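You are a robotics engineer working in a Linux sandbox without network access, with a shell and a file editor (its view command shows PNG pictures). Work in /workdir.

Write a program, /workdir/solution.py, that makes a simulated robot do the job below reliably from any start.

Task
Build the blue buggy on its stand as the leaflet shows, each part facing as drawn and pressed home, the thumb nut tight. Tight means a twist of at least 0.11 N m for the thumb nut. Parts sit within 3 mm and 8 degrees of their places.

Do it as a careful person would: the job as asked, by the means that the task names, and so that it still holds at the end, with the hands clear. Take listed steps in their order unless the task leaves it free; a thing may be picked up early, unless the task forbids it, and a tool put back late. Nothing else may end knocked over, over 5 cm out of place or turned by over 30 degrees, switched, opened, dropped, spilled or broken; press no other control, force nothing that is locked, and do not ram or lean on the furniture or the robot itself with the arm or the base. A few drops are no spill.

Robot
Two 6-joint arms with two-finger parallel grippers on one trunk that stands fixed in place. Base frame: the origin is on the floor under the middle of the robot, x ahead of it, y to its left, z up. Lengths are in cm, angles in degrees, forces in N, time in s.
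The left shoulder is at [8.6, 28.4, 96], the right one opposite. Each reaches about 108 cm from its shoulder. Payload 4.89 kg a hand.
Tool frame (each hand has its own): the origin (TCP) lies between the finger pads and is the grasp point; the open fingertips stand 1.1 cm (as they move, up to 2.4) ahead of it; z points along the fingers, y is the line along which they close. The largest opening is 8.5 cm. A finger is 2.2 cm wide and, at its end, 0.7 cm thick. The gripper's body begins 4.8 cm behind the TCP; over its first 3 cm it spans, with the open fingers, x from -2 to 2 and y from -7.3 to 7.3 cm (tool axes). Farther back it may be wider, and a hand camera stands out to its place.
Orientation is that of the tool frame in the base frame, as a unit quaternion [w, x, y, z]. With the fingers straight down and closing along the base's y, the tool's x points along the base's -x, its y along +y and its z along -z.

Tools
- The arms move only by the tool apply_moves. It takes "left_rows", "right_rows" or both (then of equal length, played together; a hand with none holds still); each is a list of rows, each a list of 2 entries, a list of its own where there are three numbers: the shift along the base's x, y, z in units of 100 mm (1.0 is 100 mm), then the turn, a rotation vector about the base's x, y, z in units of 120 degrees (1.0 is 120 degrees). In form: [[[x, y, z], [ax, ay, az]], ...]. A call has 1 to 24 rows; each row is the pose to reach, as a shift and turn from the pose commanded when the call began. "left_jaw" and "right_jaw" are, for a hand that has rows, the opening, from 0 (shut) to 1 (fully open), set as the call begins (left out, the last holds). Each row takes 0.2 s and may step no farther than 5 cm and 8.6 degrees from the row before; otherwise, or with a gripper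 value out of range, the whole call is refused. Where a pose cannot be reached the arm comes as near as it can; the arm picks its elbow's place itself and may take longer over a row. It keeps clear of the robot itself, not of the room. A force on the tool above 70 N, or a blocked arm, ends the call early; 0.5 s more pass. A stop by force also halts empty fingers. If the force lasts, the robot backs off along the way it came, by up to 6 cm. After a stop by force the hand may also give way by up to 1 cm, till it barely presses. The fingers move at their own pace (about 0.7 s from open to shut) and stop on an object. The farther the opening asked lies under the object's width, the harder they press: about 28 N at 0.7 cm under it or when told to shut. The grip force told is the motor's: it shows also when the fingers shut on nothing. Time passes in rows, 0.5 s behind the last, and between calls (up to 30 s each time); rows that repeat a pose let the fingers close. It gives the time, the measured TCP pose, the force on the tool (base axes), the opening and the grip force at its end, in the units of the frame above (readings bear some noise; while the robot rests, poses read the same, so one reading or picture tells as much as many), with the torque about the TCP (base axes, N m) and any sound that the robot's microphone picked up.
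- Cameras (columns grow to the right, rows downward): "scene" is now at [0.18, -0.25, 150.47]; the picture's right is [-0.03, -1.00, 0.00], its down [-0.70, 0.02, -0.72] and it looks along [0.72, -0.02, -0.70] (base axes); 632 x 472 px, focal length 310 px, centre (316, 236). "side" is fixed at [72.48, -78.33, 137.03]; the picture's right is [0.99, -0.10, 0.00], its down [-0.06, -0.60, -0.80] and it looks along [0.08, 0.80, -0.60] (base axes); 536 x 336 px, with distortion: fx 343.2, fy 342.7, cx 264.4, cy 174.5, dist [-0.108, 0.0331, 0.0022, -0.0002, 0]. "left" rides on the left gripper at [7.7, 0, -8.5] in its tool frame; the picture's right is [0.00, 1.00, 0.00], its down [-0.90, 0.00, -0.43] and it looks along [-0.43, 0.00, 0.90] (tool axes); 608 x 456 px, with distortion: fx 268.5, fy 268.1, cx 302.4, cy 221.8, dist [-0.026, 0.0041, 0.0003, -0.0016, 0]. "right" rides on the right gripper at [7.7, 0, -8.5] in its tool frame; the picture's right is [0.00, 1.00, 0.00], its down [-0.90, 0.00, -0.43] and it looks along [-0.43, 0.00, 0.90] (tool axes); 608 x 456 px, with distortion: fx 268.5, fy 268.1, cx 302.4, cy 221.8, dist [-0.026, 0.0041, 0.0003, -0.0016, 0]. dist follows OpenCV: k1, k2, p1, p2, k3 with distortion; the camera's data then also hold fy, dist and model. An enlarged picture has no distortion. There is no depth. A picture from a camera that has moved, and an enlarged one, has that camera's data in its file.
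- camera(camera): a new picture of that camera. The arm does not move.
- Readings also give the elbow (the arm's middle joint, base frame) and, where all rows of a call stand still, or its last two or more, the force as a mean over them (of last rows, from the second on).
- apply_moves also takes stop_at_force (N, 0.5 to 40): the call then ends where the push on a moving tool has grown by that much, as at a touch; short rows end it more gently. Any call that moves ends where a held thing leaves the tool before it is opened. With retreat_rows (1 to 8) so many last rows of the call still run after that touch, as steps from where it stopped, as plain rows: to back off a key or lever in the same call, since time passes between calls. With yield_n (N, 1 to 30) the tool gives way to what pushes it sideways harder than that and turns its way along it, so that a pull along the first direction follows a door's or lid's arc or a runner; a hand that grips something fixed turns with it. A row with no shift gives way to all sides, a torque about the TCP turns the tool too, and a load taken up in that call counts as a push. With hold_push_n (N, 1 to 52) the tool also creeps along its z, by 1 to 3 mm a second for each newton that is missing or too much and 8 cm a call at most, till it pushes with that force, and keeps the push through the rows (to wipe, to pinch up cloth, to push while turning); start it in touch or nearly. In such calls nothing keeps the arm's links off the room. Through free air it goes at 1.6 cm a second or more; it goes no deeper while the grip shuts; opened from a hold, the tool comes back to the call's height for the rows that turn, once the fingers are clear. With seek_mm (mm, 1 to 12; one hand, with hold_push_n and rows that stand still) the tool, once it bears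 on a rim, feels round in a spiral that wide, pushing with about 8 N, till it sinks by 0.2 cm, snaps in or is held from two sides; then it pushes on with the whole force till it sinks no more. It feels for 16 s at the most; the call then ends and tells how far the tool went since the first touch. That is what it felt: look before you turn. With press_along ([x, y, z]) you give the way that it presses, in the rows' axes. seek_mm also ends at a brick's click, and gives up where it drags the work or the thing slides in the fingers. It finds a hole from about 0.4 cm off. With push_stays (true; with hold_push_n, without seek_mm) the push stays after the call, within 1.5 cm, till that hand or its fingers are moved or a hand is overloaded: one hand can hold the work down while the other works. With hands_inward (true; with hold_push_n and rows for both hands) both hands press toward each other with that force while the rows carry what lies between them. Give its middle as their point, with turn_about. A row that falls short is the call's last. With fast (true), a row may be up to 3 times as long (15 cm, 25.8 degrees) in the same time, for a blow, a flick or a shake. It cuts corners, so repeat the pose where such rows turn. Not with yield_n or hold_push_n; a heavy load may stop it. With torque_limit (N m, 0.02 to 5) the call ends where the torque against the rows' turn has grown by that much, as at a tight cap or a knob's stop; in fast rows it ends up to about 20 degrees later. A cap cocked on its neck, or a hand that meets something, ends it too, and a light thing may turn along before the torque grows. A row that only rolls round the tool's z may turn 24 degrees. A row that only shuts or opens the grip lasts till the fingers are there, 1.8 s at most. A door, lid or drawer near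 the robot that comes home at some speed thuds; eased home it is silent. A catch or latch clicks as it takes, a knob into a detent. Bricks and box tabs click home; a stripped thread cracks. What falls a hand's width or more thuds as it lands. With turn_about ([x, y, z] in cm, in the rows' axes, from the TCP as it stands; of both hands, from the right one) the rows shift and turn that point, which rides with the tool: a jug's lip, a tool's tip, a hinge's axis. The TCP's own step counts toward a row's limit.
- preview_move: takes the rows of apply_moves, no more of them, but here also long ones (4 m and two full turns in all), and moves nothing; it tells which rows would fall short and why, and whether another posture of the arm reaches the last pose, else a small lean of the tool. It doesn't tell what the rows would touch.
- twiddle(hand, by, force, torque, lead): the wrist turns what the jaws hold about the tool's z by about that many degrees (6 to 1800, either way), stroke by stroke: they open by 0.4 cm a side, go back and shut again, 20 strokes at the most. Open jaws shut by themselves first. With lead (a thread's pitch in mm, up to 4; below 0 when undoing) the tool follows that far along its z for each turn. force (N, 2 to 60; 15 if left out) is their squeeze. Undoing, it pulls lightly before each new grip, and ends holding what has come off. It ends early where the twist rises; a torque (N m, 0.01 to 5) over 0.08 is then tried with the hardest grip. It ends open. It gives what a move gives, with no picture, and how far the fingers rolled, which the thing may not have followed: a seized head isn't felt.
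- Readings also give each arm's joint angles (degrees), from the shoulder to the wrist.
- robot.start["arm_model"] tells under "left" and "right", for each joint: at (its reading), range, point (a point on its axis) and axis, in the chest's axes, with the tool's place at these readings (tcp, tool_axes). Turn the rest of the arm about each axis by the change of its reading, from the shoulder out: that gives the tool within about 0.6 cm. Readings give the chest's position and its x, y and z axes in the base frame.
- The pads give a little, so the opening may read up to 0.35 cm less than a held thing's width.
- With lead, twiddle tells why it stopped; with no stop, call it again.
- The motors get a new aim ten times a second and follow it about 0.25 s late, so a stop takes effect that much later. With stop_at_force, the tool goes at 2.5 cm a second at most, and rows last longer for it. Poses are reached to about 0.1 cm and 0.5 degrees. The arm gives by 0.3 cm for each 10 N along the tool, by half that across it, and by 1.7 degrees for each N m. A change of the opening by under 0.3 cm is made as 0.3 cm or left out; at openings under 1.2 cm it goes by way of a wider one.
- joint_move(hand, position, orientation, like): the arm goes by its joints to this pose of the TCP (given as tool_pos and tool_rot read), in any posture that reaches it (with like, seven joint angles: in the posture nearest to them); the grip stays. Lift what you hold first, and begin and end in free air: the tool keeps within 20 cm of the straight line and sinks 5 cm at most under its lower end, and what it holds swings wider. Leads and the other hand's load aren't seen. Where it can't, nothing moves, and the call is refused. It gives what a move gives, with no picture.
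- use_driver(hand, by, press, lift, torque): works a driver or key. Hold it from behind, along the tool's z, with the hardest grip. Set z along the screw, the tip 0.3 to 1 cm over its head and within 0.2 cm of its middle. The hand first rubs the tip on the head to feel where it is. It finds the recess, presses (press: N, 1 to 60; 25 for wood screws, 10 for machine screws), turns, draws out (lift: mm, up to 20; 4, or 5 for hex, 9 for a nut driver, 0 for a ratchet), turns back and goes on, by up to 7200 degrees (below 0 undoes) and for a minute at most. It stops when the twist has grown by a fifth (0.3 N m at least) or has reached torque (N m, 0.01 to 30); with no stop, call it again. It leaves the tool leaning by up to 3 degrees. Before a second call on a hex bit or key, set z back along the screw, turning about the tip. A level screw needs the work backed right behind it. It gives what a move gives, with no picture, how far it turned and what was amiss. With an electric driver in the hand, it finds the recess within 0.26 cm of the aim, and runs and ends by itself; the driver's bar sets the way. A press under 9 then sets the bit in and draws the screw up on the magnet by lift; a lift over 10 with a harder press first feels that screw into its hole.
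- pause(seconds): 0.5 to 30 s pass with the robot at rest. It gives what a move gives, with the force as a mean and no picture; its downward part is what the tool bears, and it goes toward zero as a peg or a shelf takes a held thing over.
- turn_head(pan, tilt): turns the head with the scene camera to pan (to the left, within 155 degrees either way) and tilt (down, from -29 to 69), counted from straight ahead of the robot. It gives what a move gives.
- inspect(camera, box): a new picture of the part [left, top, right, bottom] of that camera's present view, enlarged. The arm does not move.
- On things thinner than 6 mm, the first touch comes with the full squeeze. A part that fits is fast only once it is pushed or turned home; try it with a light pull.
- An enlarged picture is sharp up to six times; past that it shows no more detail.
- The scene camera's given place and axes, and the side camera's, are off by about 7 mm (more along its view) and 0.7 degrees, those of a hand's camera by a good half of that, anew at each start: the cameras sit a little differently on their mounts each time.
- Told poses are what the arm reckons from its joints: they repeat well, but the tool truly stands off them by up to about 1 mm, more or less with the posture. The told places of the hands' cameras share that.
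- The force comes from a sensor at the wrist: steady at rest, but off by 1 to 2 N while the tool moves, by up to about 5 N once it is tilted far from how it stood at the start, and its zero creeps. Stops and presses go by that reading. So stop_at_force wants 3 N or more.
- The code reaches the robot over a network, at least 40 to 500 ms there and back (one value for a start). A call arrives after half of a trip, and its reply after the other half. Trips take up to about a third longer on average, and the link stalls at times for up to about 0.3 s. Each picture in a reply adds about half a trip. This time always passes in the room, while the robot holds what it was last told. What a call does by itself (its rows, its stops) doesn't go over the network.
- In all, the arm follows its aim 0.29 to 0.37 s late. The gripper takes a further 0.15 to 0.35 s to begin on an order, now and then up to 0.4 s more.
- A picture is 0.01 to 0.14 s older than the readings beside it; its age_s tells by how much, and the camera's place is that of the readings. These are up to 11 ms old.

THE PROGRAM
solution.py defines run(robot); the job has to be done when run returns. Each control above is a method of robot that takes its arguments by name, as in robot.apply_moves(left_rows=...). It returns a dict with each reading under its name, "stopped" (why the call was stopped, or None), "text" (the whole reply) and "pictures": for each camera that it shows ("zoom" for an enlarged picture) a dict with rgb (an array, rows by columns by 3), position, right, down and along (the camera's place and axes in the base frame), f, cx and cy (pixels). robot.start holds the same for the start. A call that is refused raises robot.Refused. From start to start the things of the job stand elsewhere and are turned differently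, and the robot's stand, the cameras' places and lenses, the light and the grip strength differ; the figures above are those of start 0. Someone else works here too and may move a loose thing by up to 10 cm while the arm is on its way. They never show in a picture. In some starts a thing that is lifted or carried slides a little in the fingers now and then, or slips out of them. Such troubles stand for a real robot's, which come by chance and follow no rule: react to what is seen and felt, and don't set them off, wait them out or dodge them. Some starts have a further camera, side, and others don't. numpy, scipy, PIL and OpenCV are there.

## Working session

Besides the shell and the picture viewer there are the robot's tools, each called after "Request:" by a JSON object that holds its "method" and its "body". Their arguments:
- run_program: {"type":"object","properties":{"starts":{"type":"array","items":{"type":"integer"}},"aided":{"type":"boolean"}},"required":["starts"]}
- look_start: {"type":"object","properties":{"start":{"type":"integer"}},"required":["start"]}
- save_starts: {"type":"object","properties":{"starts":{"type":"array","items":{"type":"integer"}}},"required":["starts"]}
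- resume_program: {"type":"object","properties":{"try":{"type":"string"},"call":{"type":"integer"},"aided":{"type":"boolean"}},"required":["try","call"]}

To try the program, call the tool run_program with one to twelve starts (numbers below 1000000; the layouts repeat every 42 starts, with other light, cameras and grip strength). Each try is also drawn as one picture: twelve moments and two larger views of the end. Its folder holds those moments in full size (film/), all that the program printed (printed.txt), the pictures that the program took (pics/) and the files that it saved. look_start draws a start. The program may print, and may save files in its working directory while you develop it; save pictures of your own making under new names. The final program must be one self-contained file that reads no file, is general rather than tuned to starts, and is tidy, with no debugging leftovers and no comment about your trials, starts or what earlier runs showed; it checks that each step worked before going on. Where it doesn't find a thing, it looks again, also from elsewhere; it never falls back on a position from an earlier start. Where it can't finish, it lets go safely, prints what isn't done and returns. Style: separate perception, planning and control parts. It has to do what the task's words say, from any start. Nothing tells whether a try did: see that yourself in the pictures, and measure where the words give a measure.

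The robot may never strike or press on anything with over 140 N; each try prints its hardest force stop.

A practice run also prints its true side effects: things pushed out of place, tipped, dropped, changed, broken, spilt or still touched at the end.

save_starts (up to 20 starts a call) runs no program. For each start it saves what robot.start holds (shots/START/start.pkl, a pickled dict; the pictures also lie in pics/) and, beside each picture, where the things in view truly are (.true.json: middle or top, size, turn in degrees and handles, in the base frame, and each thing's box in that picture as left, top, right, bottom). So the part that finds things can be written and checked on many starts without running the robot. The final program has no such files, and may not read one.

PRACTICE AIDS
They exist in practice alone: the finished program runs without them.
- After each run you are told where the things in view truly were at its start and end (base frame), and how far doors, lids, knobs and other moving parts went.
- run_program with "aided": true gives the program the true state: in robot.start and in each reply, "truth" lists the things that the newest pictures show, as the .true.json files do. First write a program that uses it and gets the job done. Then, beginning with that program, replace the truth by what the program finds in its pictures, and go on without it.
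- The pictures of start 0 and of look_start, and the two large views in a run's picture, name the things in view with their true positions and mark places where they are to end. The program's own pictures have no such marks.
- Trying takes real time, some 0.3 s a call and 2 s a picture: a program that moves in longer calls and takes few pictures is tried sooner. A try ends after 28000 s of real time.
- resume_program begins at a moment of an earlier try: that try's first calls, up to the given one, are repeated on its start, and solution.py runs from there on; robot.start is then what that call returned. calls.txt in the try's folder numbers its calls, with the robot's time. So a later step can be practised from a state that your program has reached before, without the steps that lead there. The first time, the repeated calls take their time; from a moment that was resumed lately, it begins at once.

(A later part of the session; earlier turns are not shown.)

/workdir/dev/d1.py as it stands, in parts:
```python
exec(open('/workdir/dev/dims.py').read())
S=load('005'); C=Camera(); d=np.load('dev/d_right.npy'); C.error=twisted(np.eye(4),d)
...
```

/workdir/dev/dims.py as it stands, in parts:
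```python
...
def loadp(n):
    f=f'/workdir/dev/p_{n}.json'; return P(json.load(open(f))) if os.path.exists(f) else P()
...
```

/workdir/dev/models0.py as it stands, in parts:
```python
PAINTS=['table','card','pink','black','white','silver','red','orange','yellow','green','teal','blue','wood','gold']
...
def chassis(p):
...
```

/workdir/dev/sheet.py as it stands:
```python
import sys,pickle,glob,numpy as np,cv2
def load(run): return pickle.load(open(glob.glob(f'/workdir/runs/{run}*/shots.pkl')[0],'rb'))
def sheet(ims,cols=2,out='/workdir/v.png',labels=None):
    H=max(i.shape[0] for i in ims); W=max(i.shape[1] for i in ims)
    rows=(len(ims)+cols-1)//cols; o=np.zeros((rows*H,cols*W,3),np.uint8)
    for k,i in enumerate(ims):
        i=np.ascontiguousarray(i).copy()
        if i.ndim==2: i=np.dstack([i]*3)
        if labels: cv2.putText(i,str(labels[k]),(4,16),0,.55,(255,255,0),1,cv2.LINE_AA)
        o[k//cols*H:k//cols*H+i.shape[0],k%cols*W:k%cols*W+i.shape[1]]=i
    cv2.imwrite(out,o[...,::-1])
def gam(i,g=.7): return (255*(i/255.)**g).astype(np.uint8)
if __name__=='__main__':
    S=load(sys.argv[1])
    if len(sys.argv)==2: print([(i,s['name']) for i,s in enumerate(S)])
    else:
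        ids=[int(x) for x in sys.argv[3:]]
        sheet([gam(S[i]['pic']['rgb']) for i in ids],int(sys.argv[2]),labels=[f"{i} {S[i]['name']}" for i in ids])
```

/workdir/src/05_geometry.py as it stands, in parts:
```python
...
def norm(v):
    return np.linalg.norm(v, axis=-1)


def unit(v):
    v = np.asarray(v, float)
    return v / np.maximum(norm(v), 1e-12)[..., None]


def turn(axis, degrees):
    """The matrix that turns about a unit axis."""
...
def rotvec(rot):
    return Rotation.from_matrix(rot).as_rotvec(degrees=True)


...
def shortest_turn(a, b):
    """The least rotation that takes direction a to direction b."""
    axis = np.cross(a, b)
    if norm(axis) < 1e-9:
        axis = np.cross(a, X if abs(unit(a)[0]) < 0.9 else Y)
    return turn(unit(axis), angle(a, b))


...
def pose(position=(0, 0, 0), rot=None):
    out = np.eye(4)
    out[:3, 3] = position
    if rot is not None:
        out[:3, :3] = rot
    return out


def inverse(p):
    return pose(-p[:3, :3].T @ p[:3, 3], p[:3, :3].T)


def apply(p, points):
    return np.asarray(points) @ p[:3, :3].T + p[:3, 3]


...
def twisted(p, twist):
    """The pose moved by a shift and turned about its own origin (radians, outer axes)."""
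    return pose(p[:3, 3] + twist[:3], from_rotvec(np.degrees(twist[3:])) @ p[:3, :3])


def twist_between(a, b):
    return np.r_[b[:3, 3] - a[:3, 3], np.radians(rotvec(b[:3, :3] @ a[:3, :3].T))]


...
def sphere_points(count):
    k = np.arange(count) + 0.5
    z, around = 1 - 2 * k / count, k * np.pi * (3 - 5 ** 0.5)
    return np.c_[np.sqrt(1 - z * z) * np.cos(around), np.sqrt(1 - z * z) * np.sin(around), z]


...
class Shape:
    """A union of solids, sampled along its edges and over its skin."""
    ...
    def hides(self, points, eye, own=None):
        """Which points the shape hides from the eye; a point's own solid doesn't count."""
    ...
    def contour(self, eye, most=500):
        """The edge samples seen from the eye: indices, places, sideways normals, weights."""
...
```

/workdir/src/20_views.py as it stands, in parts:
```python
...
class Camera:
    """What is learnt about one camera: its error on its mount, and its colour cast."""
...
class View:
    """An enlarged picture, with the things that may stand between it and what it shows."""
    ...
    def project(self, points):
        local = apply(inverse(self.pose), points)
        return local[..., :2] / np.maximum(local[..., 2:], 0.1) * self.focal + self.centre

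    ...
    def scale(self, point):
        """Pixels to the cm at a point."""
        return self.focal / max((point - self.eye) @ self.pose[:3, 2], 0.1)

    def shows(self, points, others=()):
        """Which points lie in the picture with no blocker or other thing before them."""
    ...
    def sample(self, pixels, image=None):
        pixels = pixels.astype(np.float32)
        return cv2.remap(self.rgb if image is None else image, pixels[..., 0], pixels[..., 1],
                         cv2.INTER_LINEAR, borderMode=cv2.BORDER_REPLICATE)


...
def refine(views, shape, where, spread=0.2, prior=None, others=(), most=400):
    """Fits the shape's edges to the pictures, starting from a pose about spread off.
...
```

View /workdir/v.png

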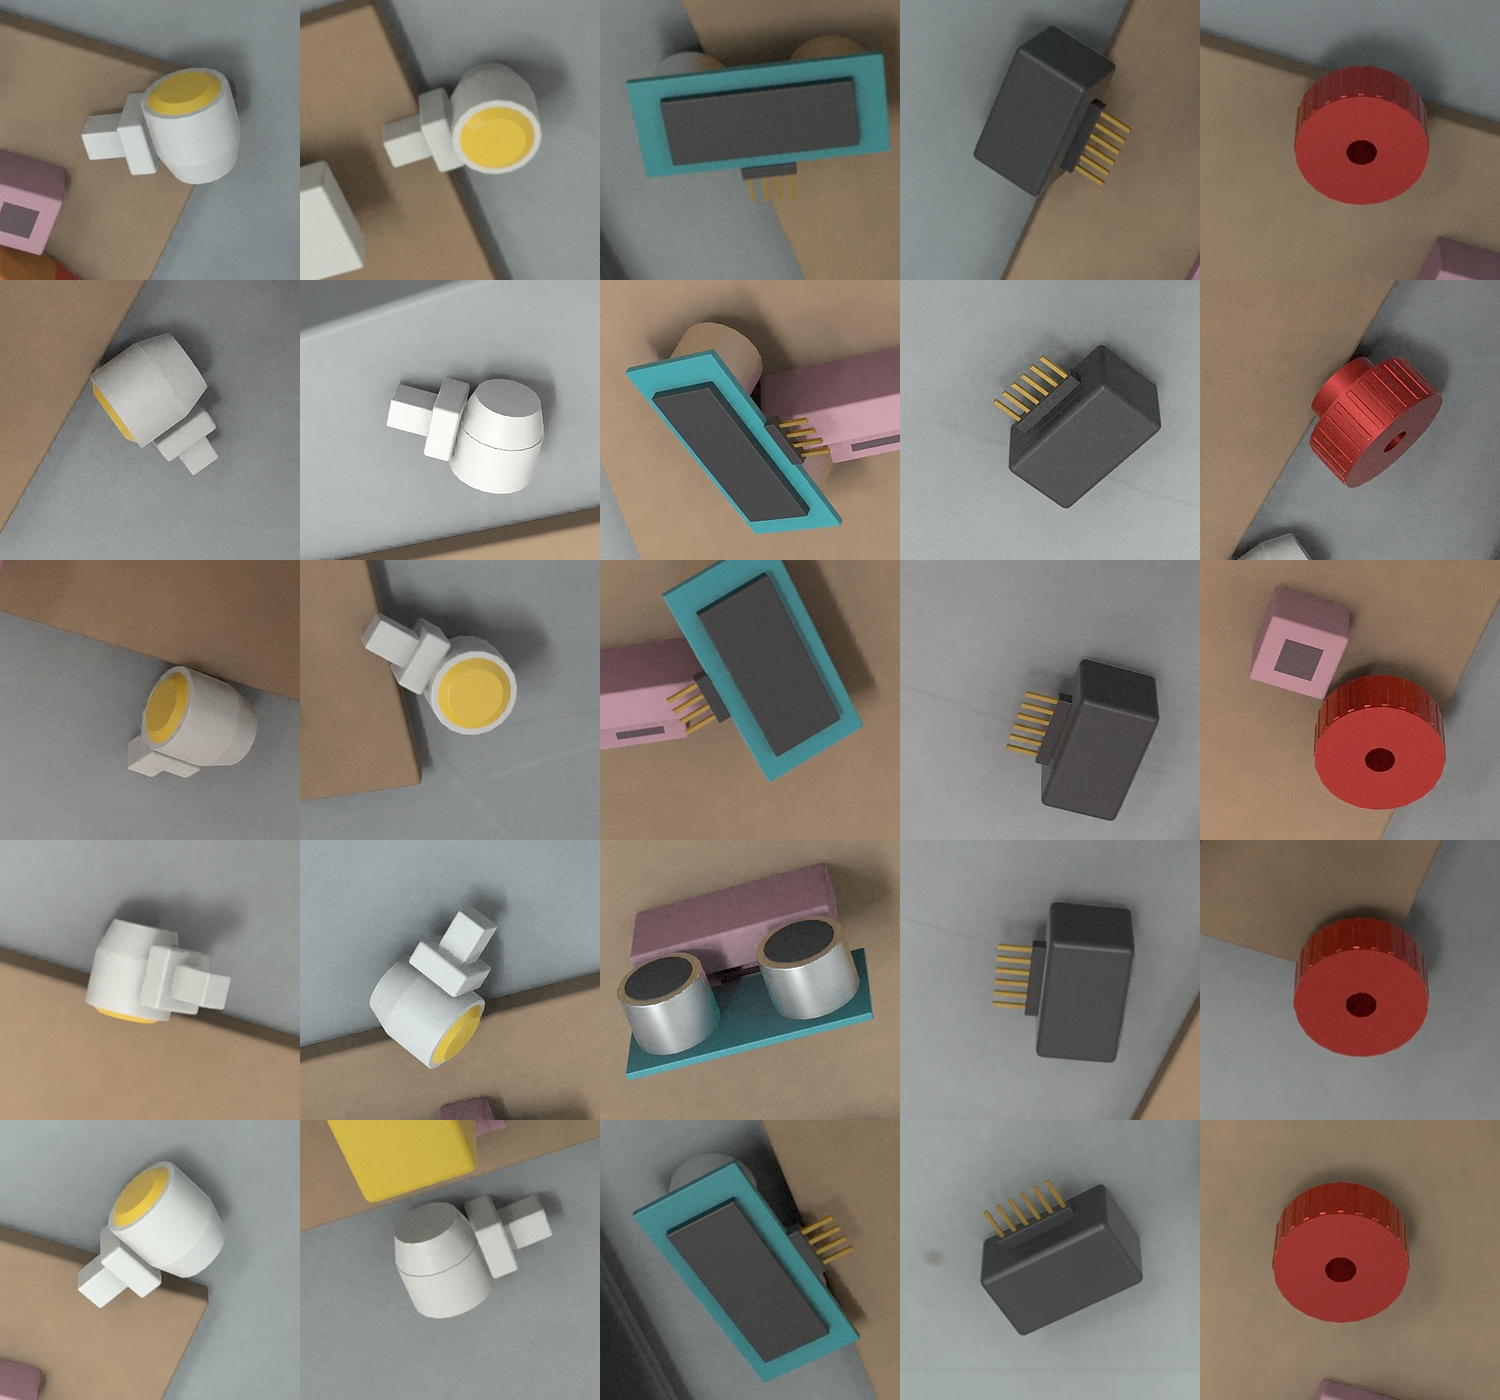

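```bash
cd /workdir; cat > src/22_search.py <<'E'

def colour_features(rgb):
    """Two chroma coordinates and the log of the brightness, for table-balanced colours."""
    red, green, blue = np.moveaxis(rgb, -1, 0)
    total = red + green + blue + 0.25
    return np.stack([(red - green) / total, (red + green - 2 * blue) / (2 * total),
                     np.log(total / 3.25)], -1)


@lru_cache(None)
def paint_table():
    """For a grid of balanced colours, the chance of each paint."""
    levels = (np.arange(64) + 0.5) / 28
    features = colour_features(np.stack(np.meshgrid(levels, levels, levels, indexing='ij'), -1))
    odds = []
    for name in PAINTS:
        hue, chroma, light, *spreads = PAINT_COLOURS[name]
        local = (features @ turn(Z, hue) - [chroma, 0, light]) / spreads
        odds.append((1 + (local ** 2).sum(-1) / 8) ** -5.5 / np.prod(spreads))
    odds = np.stack(odds, -1).reshape(-1, len(PAINTS))
    return (odds / (odds.sum(1, keepdims=True) + 0.05)).astype(np.float32)


def paint_chances(view, rgb):
    cells = np.minimum(rgb / view.camera.white * 28, 63).astype(int)
    return paint_table()[(cells[..., 0] * 64 + cells[..., 1]) * 64 + cells[..., 2]]


def learn_white(views):
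    """Takes the bare table's colour in some pictures of one camera as its white."""
    colours = np.concatenate([v.rgb[::3, ::3].reshape(-1, 3) for v in views])
    grey = colours[np.ptp(colours, axis=1) < 0.25 * colours.max(1)]
    grey = grey[grey.mean(1) > 0.65 * np.percentile(grey.mean(1), 80)]
    views[0].camera.white = np.median(grey, axis=0)


def paint_weights(paints):
    """Weights of skin samples that give small patches of colour a fair say."""
    weights = (np.bincount(paints, minlength=1)[paints] + 4.0) ** -0.5
    return np.where(paints == PAINTS.index('silver'), 0, weights)


def paint_match(views, shape, where, others=()):
    """How well the colours in the pictures agree with the shape at this pose."""
    total, weight = 0.0, 1.0
    for view in views:
        points, paints = shape.skin(apply(inverse(where), view.eye))
        points = apply(where, points)
        seen = view.shows(points, others)
        if seen.any():
            colours = view.sample(view.project(points[seen])[None])[0]
            weights = paint_weights(paints[seen])
            total += weights @ paint_chances(view, colours)[np.arange(seen.sum()), paints[seen]]
            weight += weights.sum()
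    return total / weight


def judge(views, shape, where, spread=0.2, prior=None, others=(), most=400):
    """Refines a pose, and scores its colours as well."""
    fit = refine(views, shape, where, spread, prior, others, most)
    fit.paint = paint_match(views, shape, fit.pose, others)
    return fit


class Finder:
    """Searches pictures for one shape over many rotations, by sliding point templates."""

    EDGE_POINTS, SKIN_POINTS, HALO_POINTS, BINS = 60, 36, 14, 8
    SIGHTS = sphere_points(320)

    def __init__(self, shape, cell):
        self.shape, self.cell = shape, cell
        self.main_paint = np.bincount(shape.paints[shape.skin_solid]).argmax()
        self.templates = {}

    def _template(self, sight):
        """Edge, skin and halo points as seen along one sight line, with normals and paints."""
        if sight not in self.templates:
            shape, chance = self.shape, np.random.default_rng(sight)
            eye = shape.middle + self.SIGHTS[sight] * max(30, 4 * shape.radius)
            _, edges, normals, weights = shape.contour(eye, 300)
            halo = edges + 2 * self.cell * normals
            halo = halo[~shape.hides(2 * halo - eye, eye)]
            skin, paints = shape.skin(eye)
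            picks = [chance.choice(len(w), n, len(w) < 2 * n, w / w.sum()) for w, n in (
                (weights ** 2, self.EDGE_POINTS), (paint_weights(paints) + 1e-6, self.SKIN_POINTS),
                (np.ones(len(halo)), self.HALO_POINTS))]
            points = np.concatenate([edges[picks[0]], skin[picks[1]], halo[picks[2]]])
            self.templates[sight] = points - shape.middle, normals[picks[0]], paints[picks[1]]
        return self.templates[sight]

    def _responses(self, view, centre, axes, half):
        """Maps of edge direction and of paint, on a grid square to the line of sight."""
        fine = int(np.clip(self.cell * view.scale(centre) / 1.5, 1, 4))
        size = 2 * half + 1
        ticks = ((np.arange(size * fine) + 0.5) / fine - size / 2) * self.cell
        grid = centre + ticks[None, :, None] * axes[0] + ticks[:, None, None] * axes[1]
        blur = max(0.7, 0.4 * self.cell * view.scale(centre) / fine)
        rgb = view.sample(view.project(grid), cv2.GaussianBlur(view.rgb, (0, 0), blur))
        level = cv2.blur(rgb.mean(2), (5, 5)) + 40
        dx, dy = (cv2.Sobel(rgb, cv2.CV_32F, *d) / 8 for d in ((1, 0), (0, 1)))
        xx, yy, xy = ((p * q).sum(2) for p, q in ((dx, dx), (dy, dy), (dx, dy)))
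        contrast = np.maximum(np.sqrt(xx + yy) - 1.2, 0) / level
        strength, direction = contrast / (contrast + 0.04), 0.5 * np.arctan2(2 * xy, xx - yy)
        maps = [strength * np.cos(direction - k * np.pi / self.BINS) ** 8 for k in range(self.BINS)]
        chances = paint_chances(view, rgb)
        maps += [*np.moveaxis(chances, -1, 0), 1 - chances[..., self.main_paint]]
        maps = np.array(maps).reshape(-1, size, fine, size, fine)
        maps = np.concatenate([maps[:self.BINS].max((2, 4)), maps[self.BINS:].mean((2, 4))])
        return (100 * maps + 150 * ndimage.maximum_filter(maps, (1, 3, 3))).astype(np.uint8)

    def _slide(self, view, centre, rotations, shifts):
        """The score of each rotation at each shift across the line of sight."""
        toward, distance = unit(view.eye - centre), norm(view.eye - centre)
        across = unit(np.cross(toward, view.pose[:3, 1]))
        axes = np.array([across, np.cross(toward, across), toward])
        reach = int(1.15 * self.shape.radius / self.cell) + 4
        windows = sliding_window_view(self._responses(view, centre, axes, reach + shifts),
                                      (2 * shifts + 1,) * 2, axis=(1, 2))
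        sights, which = np.unique((toward @ rotations @ self.SIGHTS.T).argmax(1), return_inverse=True)
        points, normals, paints = (np.array(t)[which] for t in zip(*map(self._template, sights)))
        onto = (axes @ rotations).transpose(0, 2, 1)
        points, normals = points @ onto, normals @ onto
        cells = np.rint(points[..., :2] / (1 - points[..., 2:] / distance) / self.cell).astype(int)
        cells = np.clip(cells + reach, 0, 2 * reach)
        bins = np.rint(np.arctan2(normals[..., 1], normals[..., 0]) / np.pi * self.BINS).astype(int)
        halo = np.full((len(rotations), self.HALO_POINTS), self.BINS + len(PAINTS))
        channels = np.concatenate([bins % self.BINS, self.BINS + paints, halo], axis=1)
        scores = np.zeros((len(rotations), 2 * shifts + 1, 2 * shifts + 1), np.uint16)
        for k in range(channels.shape[1]):
            scores += windows[channels[:, k], cells[:, k, 1], cells[:, k, 0]]
        return scores, axes

    def guesses(self, views, centre, reach, rotations, floors, count):
        """The best distinct poses with the middle near centre and the foot on one of the floors."""
        shifts = int((reach + 0.5) / self.cell) + 1
        slid = [self._slide(view, centre, rotations, shifts) for view in views]
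        best = np.argsort(-sum(s.max((1, 2)).astype(int) for s, _ in slid))[:400]
        ticks = np.arange(-reach, reach + 1e-6, self.cell)
        grid = np.stack(np.meshgrid(ticks + centre[0], ticks + centre[1], floors), -1).reshape(-1, 3)
        found = []
        for k in best:
            places = grid - Z * ((self.shape.outline - self.shape.middle) @ rotations[k][2]).min()
            total = np.zeros(len(places))
            for view, (scores, axes) in zip(views, slid):
                local = (places - centre) @ axes.T
                cells = local[:, :2] / (1 - local[:, 2:] / norm(view.eye - centre)) / self.cell
                cells = np.rint(cells).astype(int) + shifts
                inside = np.all((cells >= 0) & (cells <= 2 * shifts), axis=1)
                total[inside] += scores[k, cells[inside, 1], cells[inside, 0]]
            middle = places[total.argmax()]
            found.append((total.max(), pose(middle - rotations[k] @ self.shape.middle, rotations[k])))
        chosen = []
        for _, where in sorted(found, key=lambda f: -f[0]):
            if all(np.trace(where[:3, :3].T @ c[:3, :3]) < 2.88 or
                   norm(where[:3, 3] - c[:3, 3]) > 4 * self.cell for c in chosen):
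                chosen.append(where)
                if len(chosen) == count:
                    break
        return chosen

    def find(self, views, centre, reach, rotations, floors, count=14, others=()):
        """The best fit among the guesses."""
        fits = [judge(views, self.shape, where, 2 * self.cell, None, others, 160)
                for where in self.guesses(views, centre, reach, rotations, floors, count)]
        fits = sorted(fits, key=lambda fit: -fit.edges - fit.paint)[:3]
        fits += [judge(views, self.shape, fit.pose, 0.2, None, others) for fit in fits]
        return max(fits, key=lambda fit: fit.edges + fit.paint)


def spins(ups, step):
    """The rotations that turn one of these directions of a part upward, at every heading."""
    return np.array([turn(Z, heading) @ shortest_turn(up, Z)
                     for up in ups for heading in np.arange(0, 360, step)])

E
cat > dev/paints0.py <<'E'
def _pc(rgb,sc,sh,sl):
    r,g,b=np.array(rgb)/128; t=r+g+b+.25; a,bb=(r-g)/t,(r+g-2*b)/2/t
    return (np.degrees(np.arctan2(bb,a)),np.hypot(a,bb),np.log(t/3.25),sc,sh,sl)
PAINT_COLOURS=dict(table=_pc((120,120,120),.015,.015,.2),card=_pc((135,102,68),.03,.015,.3),pink=_pc((160,105,125),.04,.03,.35),black=_pc((40,40,42),.03,.03,.35),white=_pc((180,180,177),.02,.02,.2),silver=_pc((140,135,130),.3,.3,3),
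 red=_pc((140,25,22),.1,.04,.4),orange=_pc((185,95,28),.06,.03,.35),yellow=_pc((170,135,22),.06,.03,.4),green=_pc((30,105,58),.06,.04,.4),teal=_pc((35,110,122),.06,.03,.4),blue=_pc((30,75,140),.08,.03,.4),wood=_pc((190,150,100),.03,.02,.3),gold=_pc((160,122,50),.06,.03,.4))
if os.path.exists('/workdir/dev/paints.json'): PAINT_COLOURS.update(json.load(open('/workdir/dev/paints.json')))
E
cat > dev/data.py <<'E'
exec(open('/workdir/dev/dims.py').read()); exec(open('/workdir/dev/paints0.py').read()); exec(open('/workdir/src/22_search.py').read())
import time
RUNS=['009_start0','010_start6','010_start9','010_start15','010_start22']
def bundle(fits,T,cams):
    """fits: (view, Fit) found with the cameras' present errors"""
    rel=[(v,inverse(v.pose)@f.pose,v.pose[:3,:3],f.information) for v,f in fits]
    def res(x):
        r=[x[6:].reshape(-1,6)[:,:3].ravel()/.4,x[6:].reshape(-1,6)[:,3:].ravel()/.008]
        for v,L,R,I in rel:
            k=cams.index(v.camera); d=twist_between(twisted(T,x[:6]),v.told@twisted(np.eye(4),x[6+6*k:12+6*k])@L)
            cov=np.linalg.inv(I+1e-3*np.eye(6))+np.diag([.03**2]*3+[.002**2]*3)
            r.append(np.linalg.solve(np.linalg.cholesky(cov),d))
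        return np.concatenate(r)
    s=least_squares(res,np.zeros(6+6*len(cams)),loss='soft_l1',f_scale=2)
    for k,c in enumerate(cams): c.error=twisted(np.eye(4),s.x[6+6*k:12+6*k])
    return twisted(T,s.x[:6]),s
def dataset(run):
    S=load(run); C={h:Camera() for h in('left','right','scene')}
    for s in S: s['v']=View(s['pic'],C[s['hand']])
    for h in C: learn_white([s['v'] for s in S if s['hand']==h and s['name'][:2] in('ch','C','L','R')])
    f=f'/workdir/dev/cal_{run}.pkl'
    if os.path.exists(f):
        T,E=pickle.load(open(f,'rb'))
        for h in C: C[h].error=E[h]
        return S,C,T
    w=np.mean([t['centre'] for t in S[0]['truth'] if 'wheel' in t['name']],0); c=np.array([78.3+5*round((w[0]-86)/5),5*round(w[1]/5),78.7])
    sh=Shape(chassis(loadp('chassis')),.15); F=Finder(sh,.3); fits=[]
    for s in S:
        if s['name'][:3] in('ch_','C'):
            f_=F.find([s['v']],c+sh.middle,2.5 if s['hand']=='scene' else 1.5,np.array([turn(Z,a) for a in(-2,0,2)]),[78.4],3); fits.append((s['v'],f_))
    print([round(f_.edges,2) for _,f_ in fits])
    T,s=bundle(fits,pose(c),list(C.values()))
    print(run,T[:3,3]-c,rotvec(T[:3,:3]),[(C[h].error[:3,3],rotvec(C[h].error[:3,:3])) for h in C],np.abs(s.fun).max().round(1))
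    for v,_ in fits: print('   ',twist_between(T,refine([v],sh,T,.1).pose)*[1,1,1,57,57,57],end='')
    print()
    pickle.dump((T,{h:C[h].error for h in C}),open(f,'wb')); return S,C,T
def groups(S):
    """(name, truth, views)"""
    out=[]; L=[s for s in S if s['hand']!='scene' and s['name'][:2] not in('ch','ca')]
    for i in range(0,len(L),3):
        n=L[i]['name'].split('_')[0]; v=L[i+1]['v']
        t=min([t for t in S[0]['truth'] if t['name'].endswith(n)],key=lambda t:norm(v.project(np.array(t['centre']))-v.size/2))
        out.append(({'pack':'battery'}.get(n,n),t,[s['v'] for s in L[i:i+3]]))
    return out
E
cat > dev/d2.py <<'E'
exec(open('/workdir/dev/data.py').read())
for r in RUNS:
    t=time.time(); S,C,T=dataset(r); print(time.time()-t)
E
python3 dev/d2.py
```

```text
[np.float64(0.74), np.float64(0.78), np.float64(0.76), np.float64(0.76), np.float64(0.75), np.float64(0.71), np.float64(0.65), np.float64(0.69), np.float64(0.73)]
009_start0 [-0.01 -0.1   0.01] [-0.07 -0.1  -0.09] [(array([-0.2 ,  0.36, -0.08]), array([-0.16, -0.21,  0.52])), (array([-0.16,  0.33,  0.17]), array([ 0.1 , -0.23,  0.02])), (array([ 0.29, -0.08,  0.57]), array([-0.1 ,  0.33, -0.59]))] 1.4
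    [-0.52 -0.    0.48  0.18  0.18 -0.08]    [-0.01 -0.03 -0.01  0.   -0.05  0.01]    [ 0.04  0.01 -0.01  0.04 -0.06 -0.02]    [-0.01 -0.03  0.   -0.01 -0.07 -0.01]    [ 0.03  0.01  0.01  0.05 -0.    0.04]    [-0.03  0.03  0.02  0.04  0.1   0.03]    [-0.02  0.03  0.01  0.06 -0.01  0.  ]    [ 0.03 -0.01 -0.04 -0.05 -0.02  0.03]    [-0.    0.03 -0.01  0.08  0.07  0.01]
2.599945068359375
[np.float64(0.73), np.float64(0.81), np.float64(0.8), np.float64(0.8), np.float64(0.8), np.float64(0.81), np.float64(0.77), np.float64(0.79), np.float64(0.82)]
010_start6 [-0.01 -0.07 -0.01] [-0.09  0.07  0.03] [(array([-0.24, -0.11, -0.18]), array([0.22, 0.09, 0.17])), (array([-0.14,  0.11,  0.02]), array([-0.2 , -0.1 , -0.15])), (array([-0.18,  0.35, -0.75]), array([-0.1 , -0.33,  0.09]))] 1.9
    [ 0.16  0.01 -0.14  0.06  0.05  0.03]    [ 0.01 -0.02  0.02 -0.11 -0.09 -0.02]    [ 0.01 -0.02 -0.03 -0.02 -0.07 -0.02]    [ 0.01  0.02 -0.01  0.07 -0.02 -0.03]    [ 0.02 -0.01  0.01  0.11 -0.01  0.02]    [-0.02  0.02  0.03  0.14 -0.01  0.02]    [ 0.02  0.    0.01 -0.07 -0.06 -0.01]    [-0.01  0.01 -0.04  0.01 -0.07  0.01]    [ 0.02  0.03 -0.04 -0.04 -0.16 -0.05]
2.470064401626587
[np.float64(0.75), np.float64(0.79), np.float64(0.78), np.float64(0.79), np.float64(0.8), np.float64(0.76), np.float64(0.73), np.float64(0.76), np.float64(0.79)]
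010_start9 [-0.04  0.02  0.01] [-0.02 -0.13  0.07] [(array([ 0.23,  0.4 , -0.12]), array([-0.48,  0.1 , -0.27])), (array([-0.32, -0.65, -0.4 ]), array([-0.1 , -0.24,  0.04])), (array([ 0.  , -0.16, -0.75]), array([ 0.69, -0.09,  0.31]))] 1.9
    [ 0.26  0.03 -0.25 -0.07 -0.13  0.  ]    [ 0.02  0.05 -0.01 -0.15 -0.06 -0.04]    [ 0.02  0.06  0.01  0.01 -0.03 -0.06]    [-0.02  0.02  0.    0.02  0.02 -0.04]    [-0.07  0.02 -0.    0.11 -0.   -0.  ]    [ 0.06 -0.03  0.01  0.1   0.07 -0.01]    [-0.01 -0.02  0.   -0.03 -0.01  0.03]    [ 0.01 -0.01 -0.01  0.06 -0.04 -0.02]    [ 0.   -0.05 -0.02  0.03 -0.05 -0.03]
2.337888717651367
[np.float64(0.77), np.float64(0.78), np.float64(0.74), np.float64(0.76), np.float64(0.76), np.float64(0.8), np.float64(0.76), np.float64(0.79), np.float64(0.82)]
010_start15 [-0.01 -0.03  0.05] [-0.05 -0.07 -0.2 ] [(array([0.32, 0.06, 0.18]), array([ 0.12, -0.15,  0.33])), (array([-0.14, -0.03,  0.16]), array([-0.17, -0.07, -0.19])), (array([-0.18,  0.17, -1.85]), array([ 0.11, -0.86, -0.35]))] 4.6
    [ 0.34 -0.03 -0.31 -0.04 -0.1  -0.05]    [-0.02  0.02 -0.   -0.11 -0.07 -0.02]    [ 0.04  0.03 -0.02  0.03 -0.   -0.04]    [-0.02 -0.    0.01 -0.1  -0.06 -0.02]    [-0.04  0.02  0.02  0.05 -0.01 -0.01]    [ 0.02  0.03  0.02  0.13 -0.04  0.06]    [ 0.03 -0.02 -0.02  0.02 -0.14  0.08]    [ 0.04 -0.02 -0.03  0.03 -0.14  0.06]    [ 0.01 -0.01 -0.02  0.02 -0.1  -0.  ]
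2.2821884155273438
[np.float64(0.68), np.float64(0.78), np.float64(0.78), np.float64(0.78), np.float64(0.78), np.float64(0.75), np.float64(0.72), np.float64(0.75), np.float64(0.78)]
010_start22 [-0.05 -0.1  -0.02] [-0.05 -0.06  0.02] [(array([-0.37,  0.13,  0.1 ]), array([-0.12, -0.05,  0.36])), (array([0.1 , 0.17, 0.38]), array([-0.24, -0.09, -0.01])), (array([ 0.01, -0.21,  0.06]), array([ 0.35, -0.04, -0.31]))] 1.2
    [ 0.07  0.   -0.06  0.26 -0.21  0.01]    [-0.01  0.03  0.01 -0.02  0.09  0.01]    [-0.05  0.02  0.01  0.01  0.04  0.03]    [ 0.   -0.01 -0.01  0.03  0.   -0.02]    [-0.04 -0.01  0.01 -0.01  0.04  0.03]    [0.04 0.03 0.01 0.12 0.02 0.01]    [ 0.04 -0.02 -0.01 -0.07 -0.03  0.02]    [ 0.01 -0.01 -0.02 -0.11 -0.07 -0.01]    [ 0.03 -0.01 -0.02 -0.06 -0.13 -0.05]
2.2228925228118896
```

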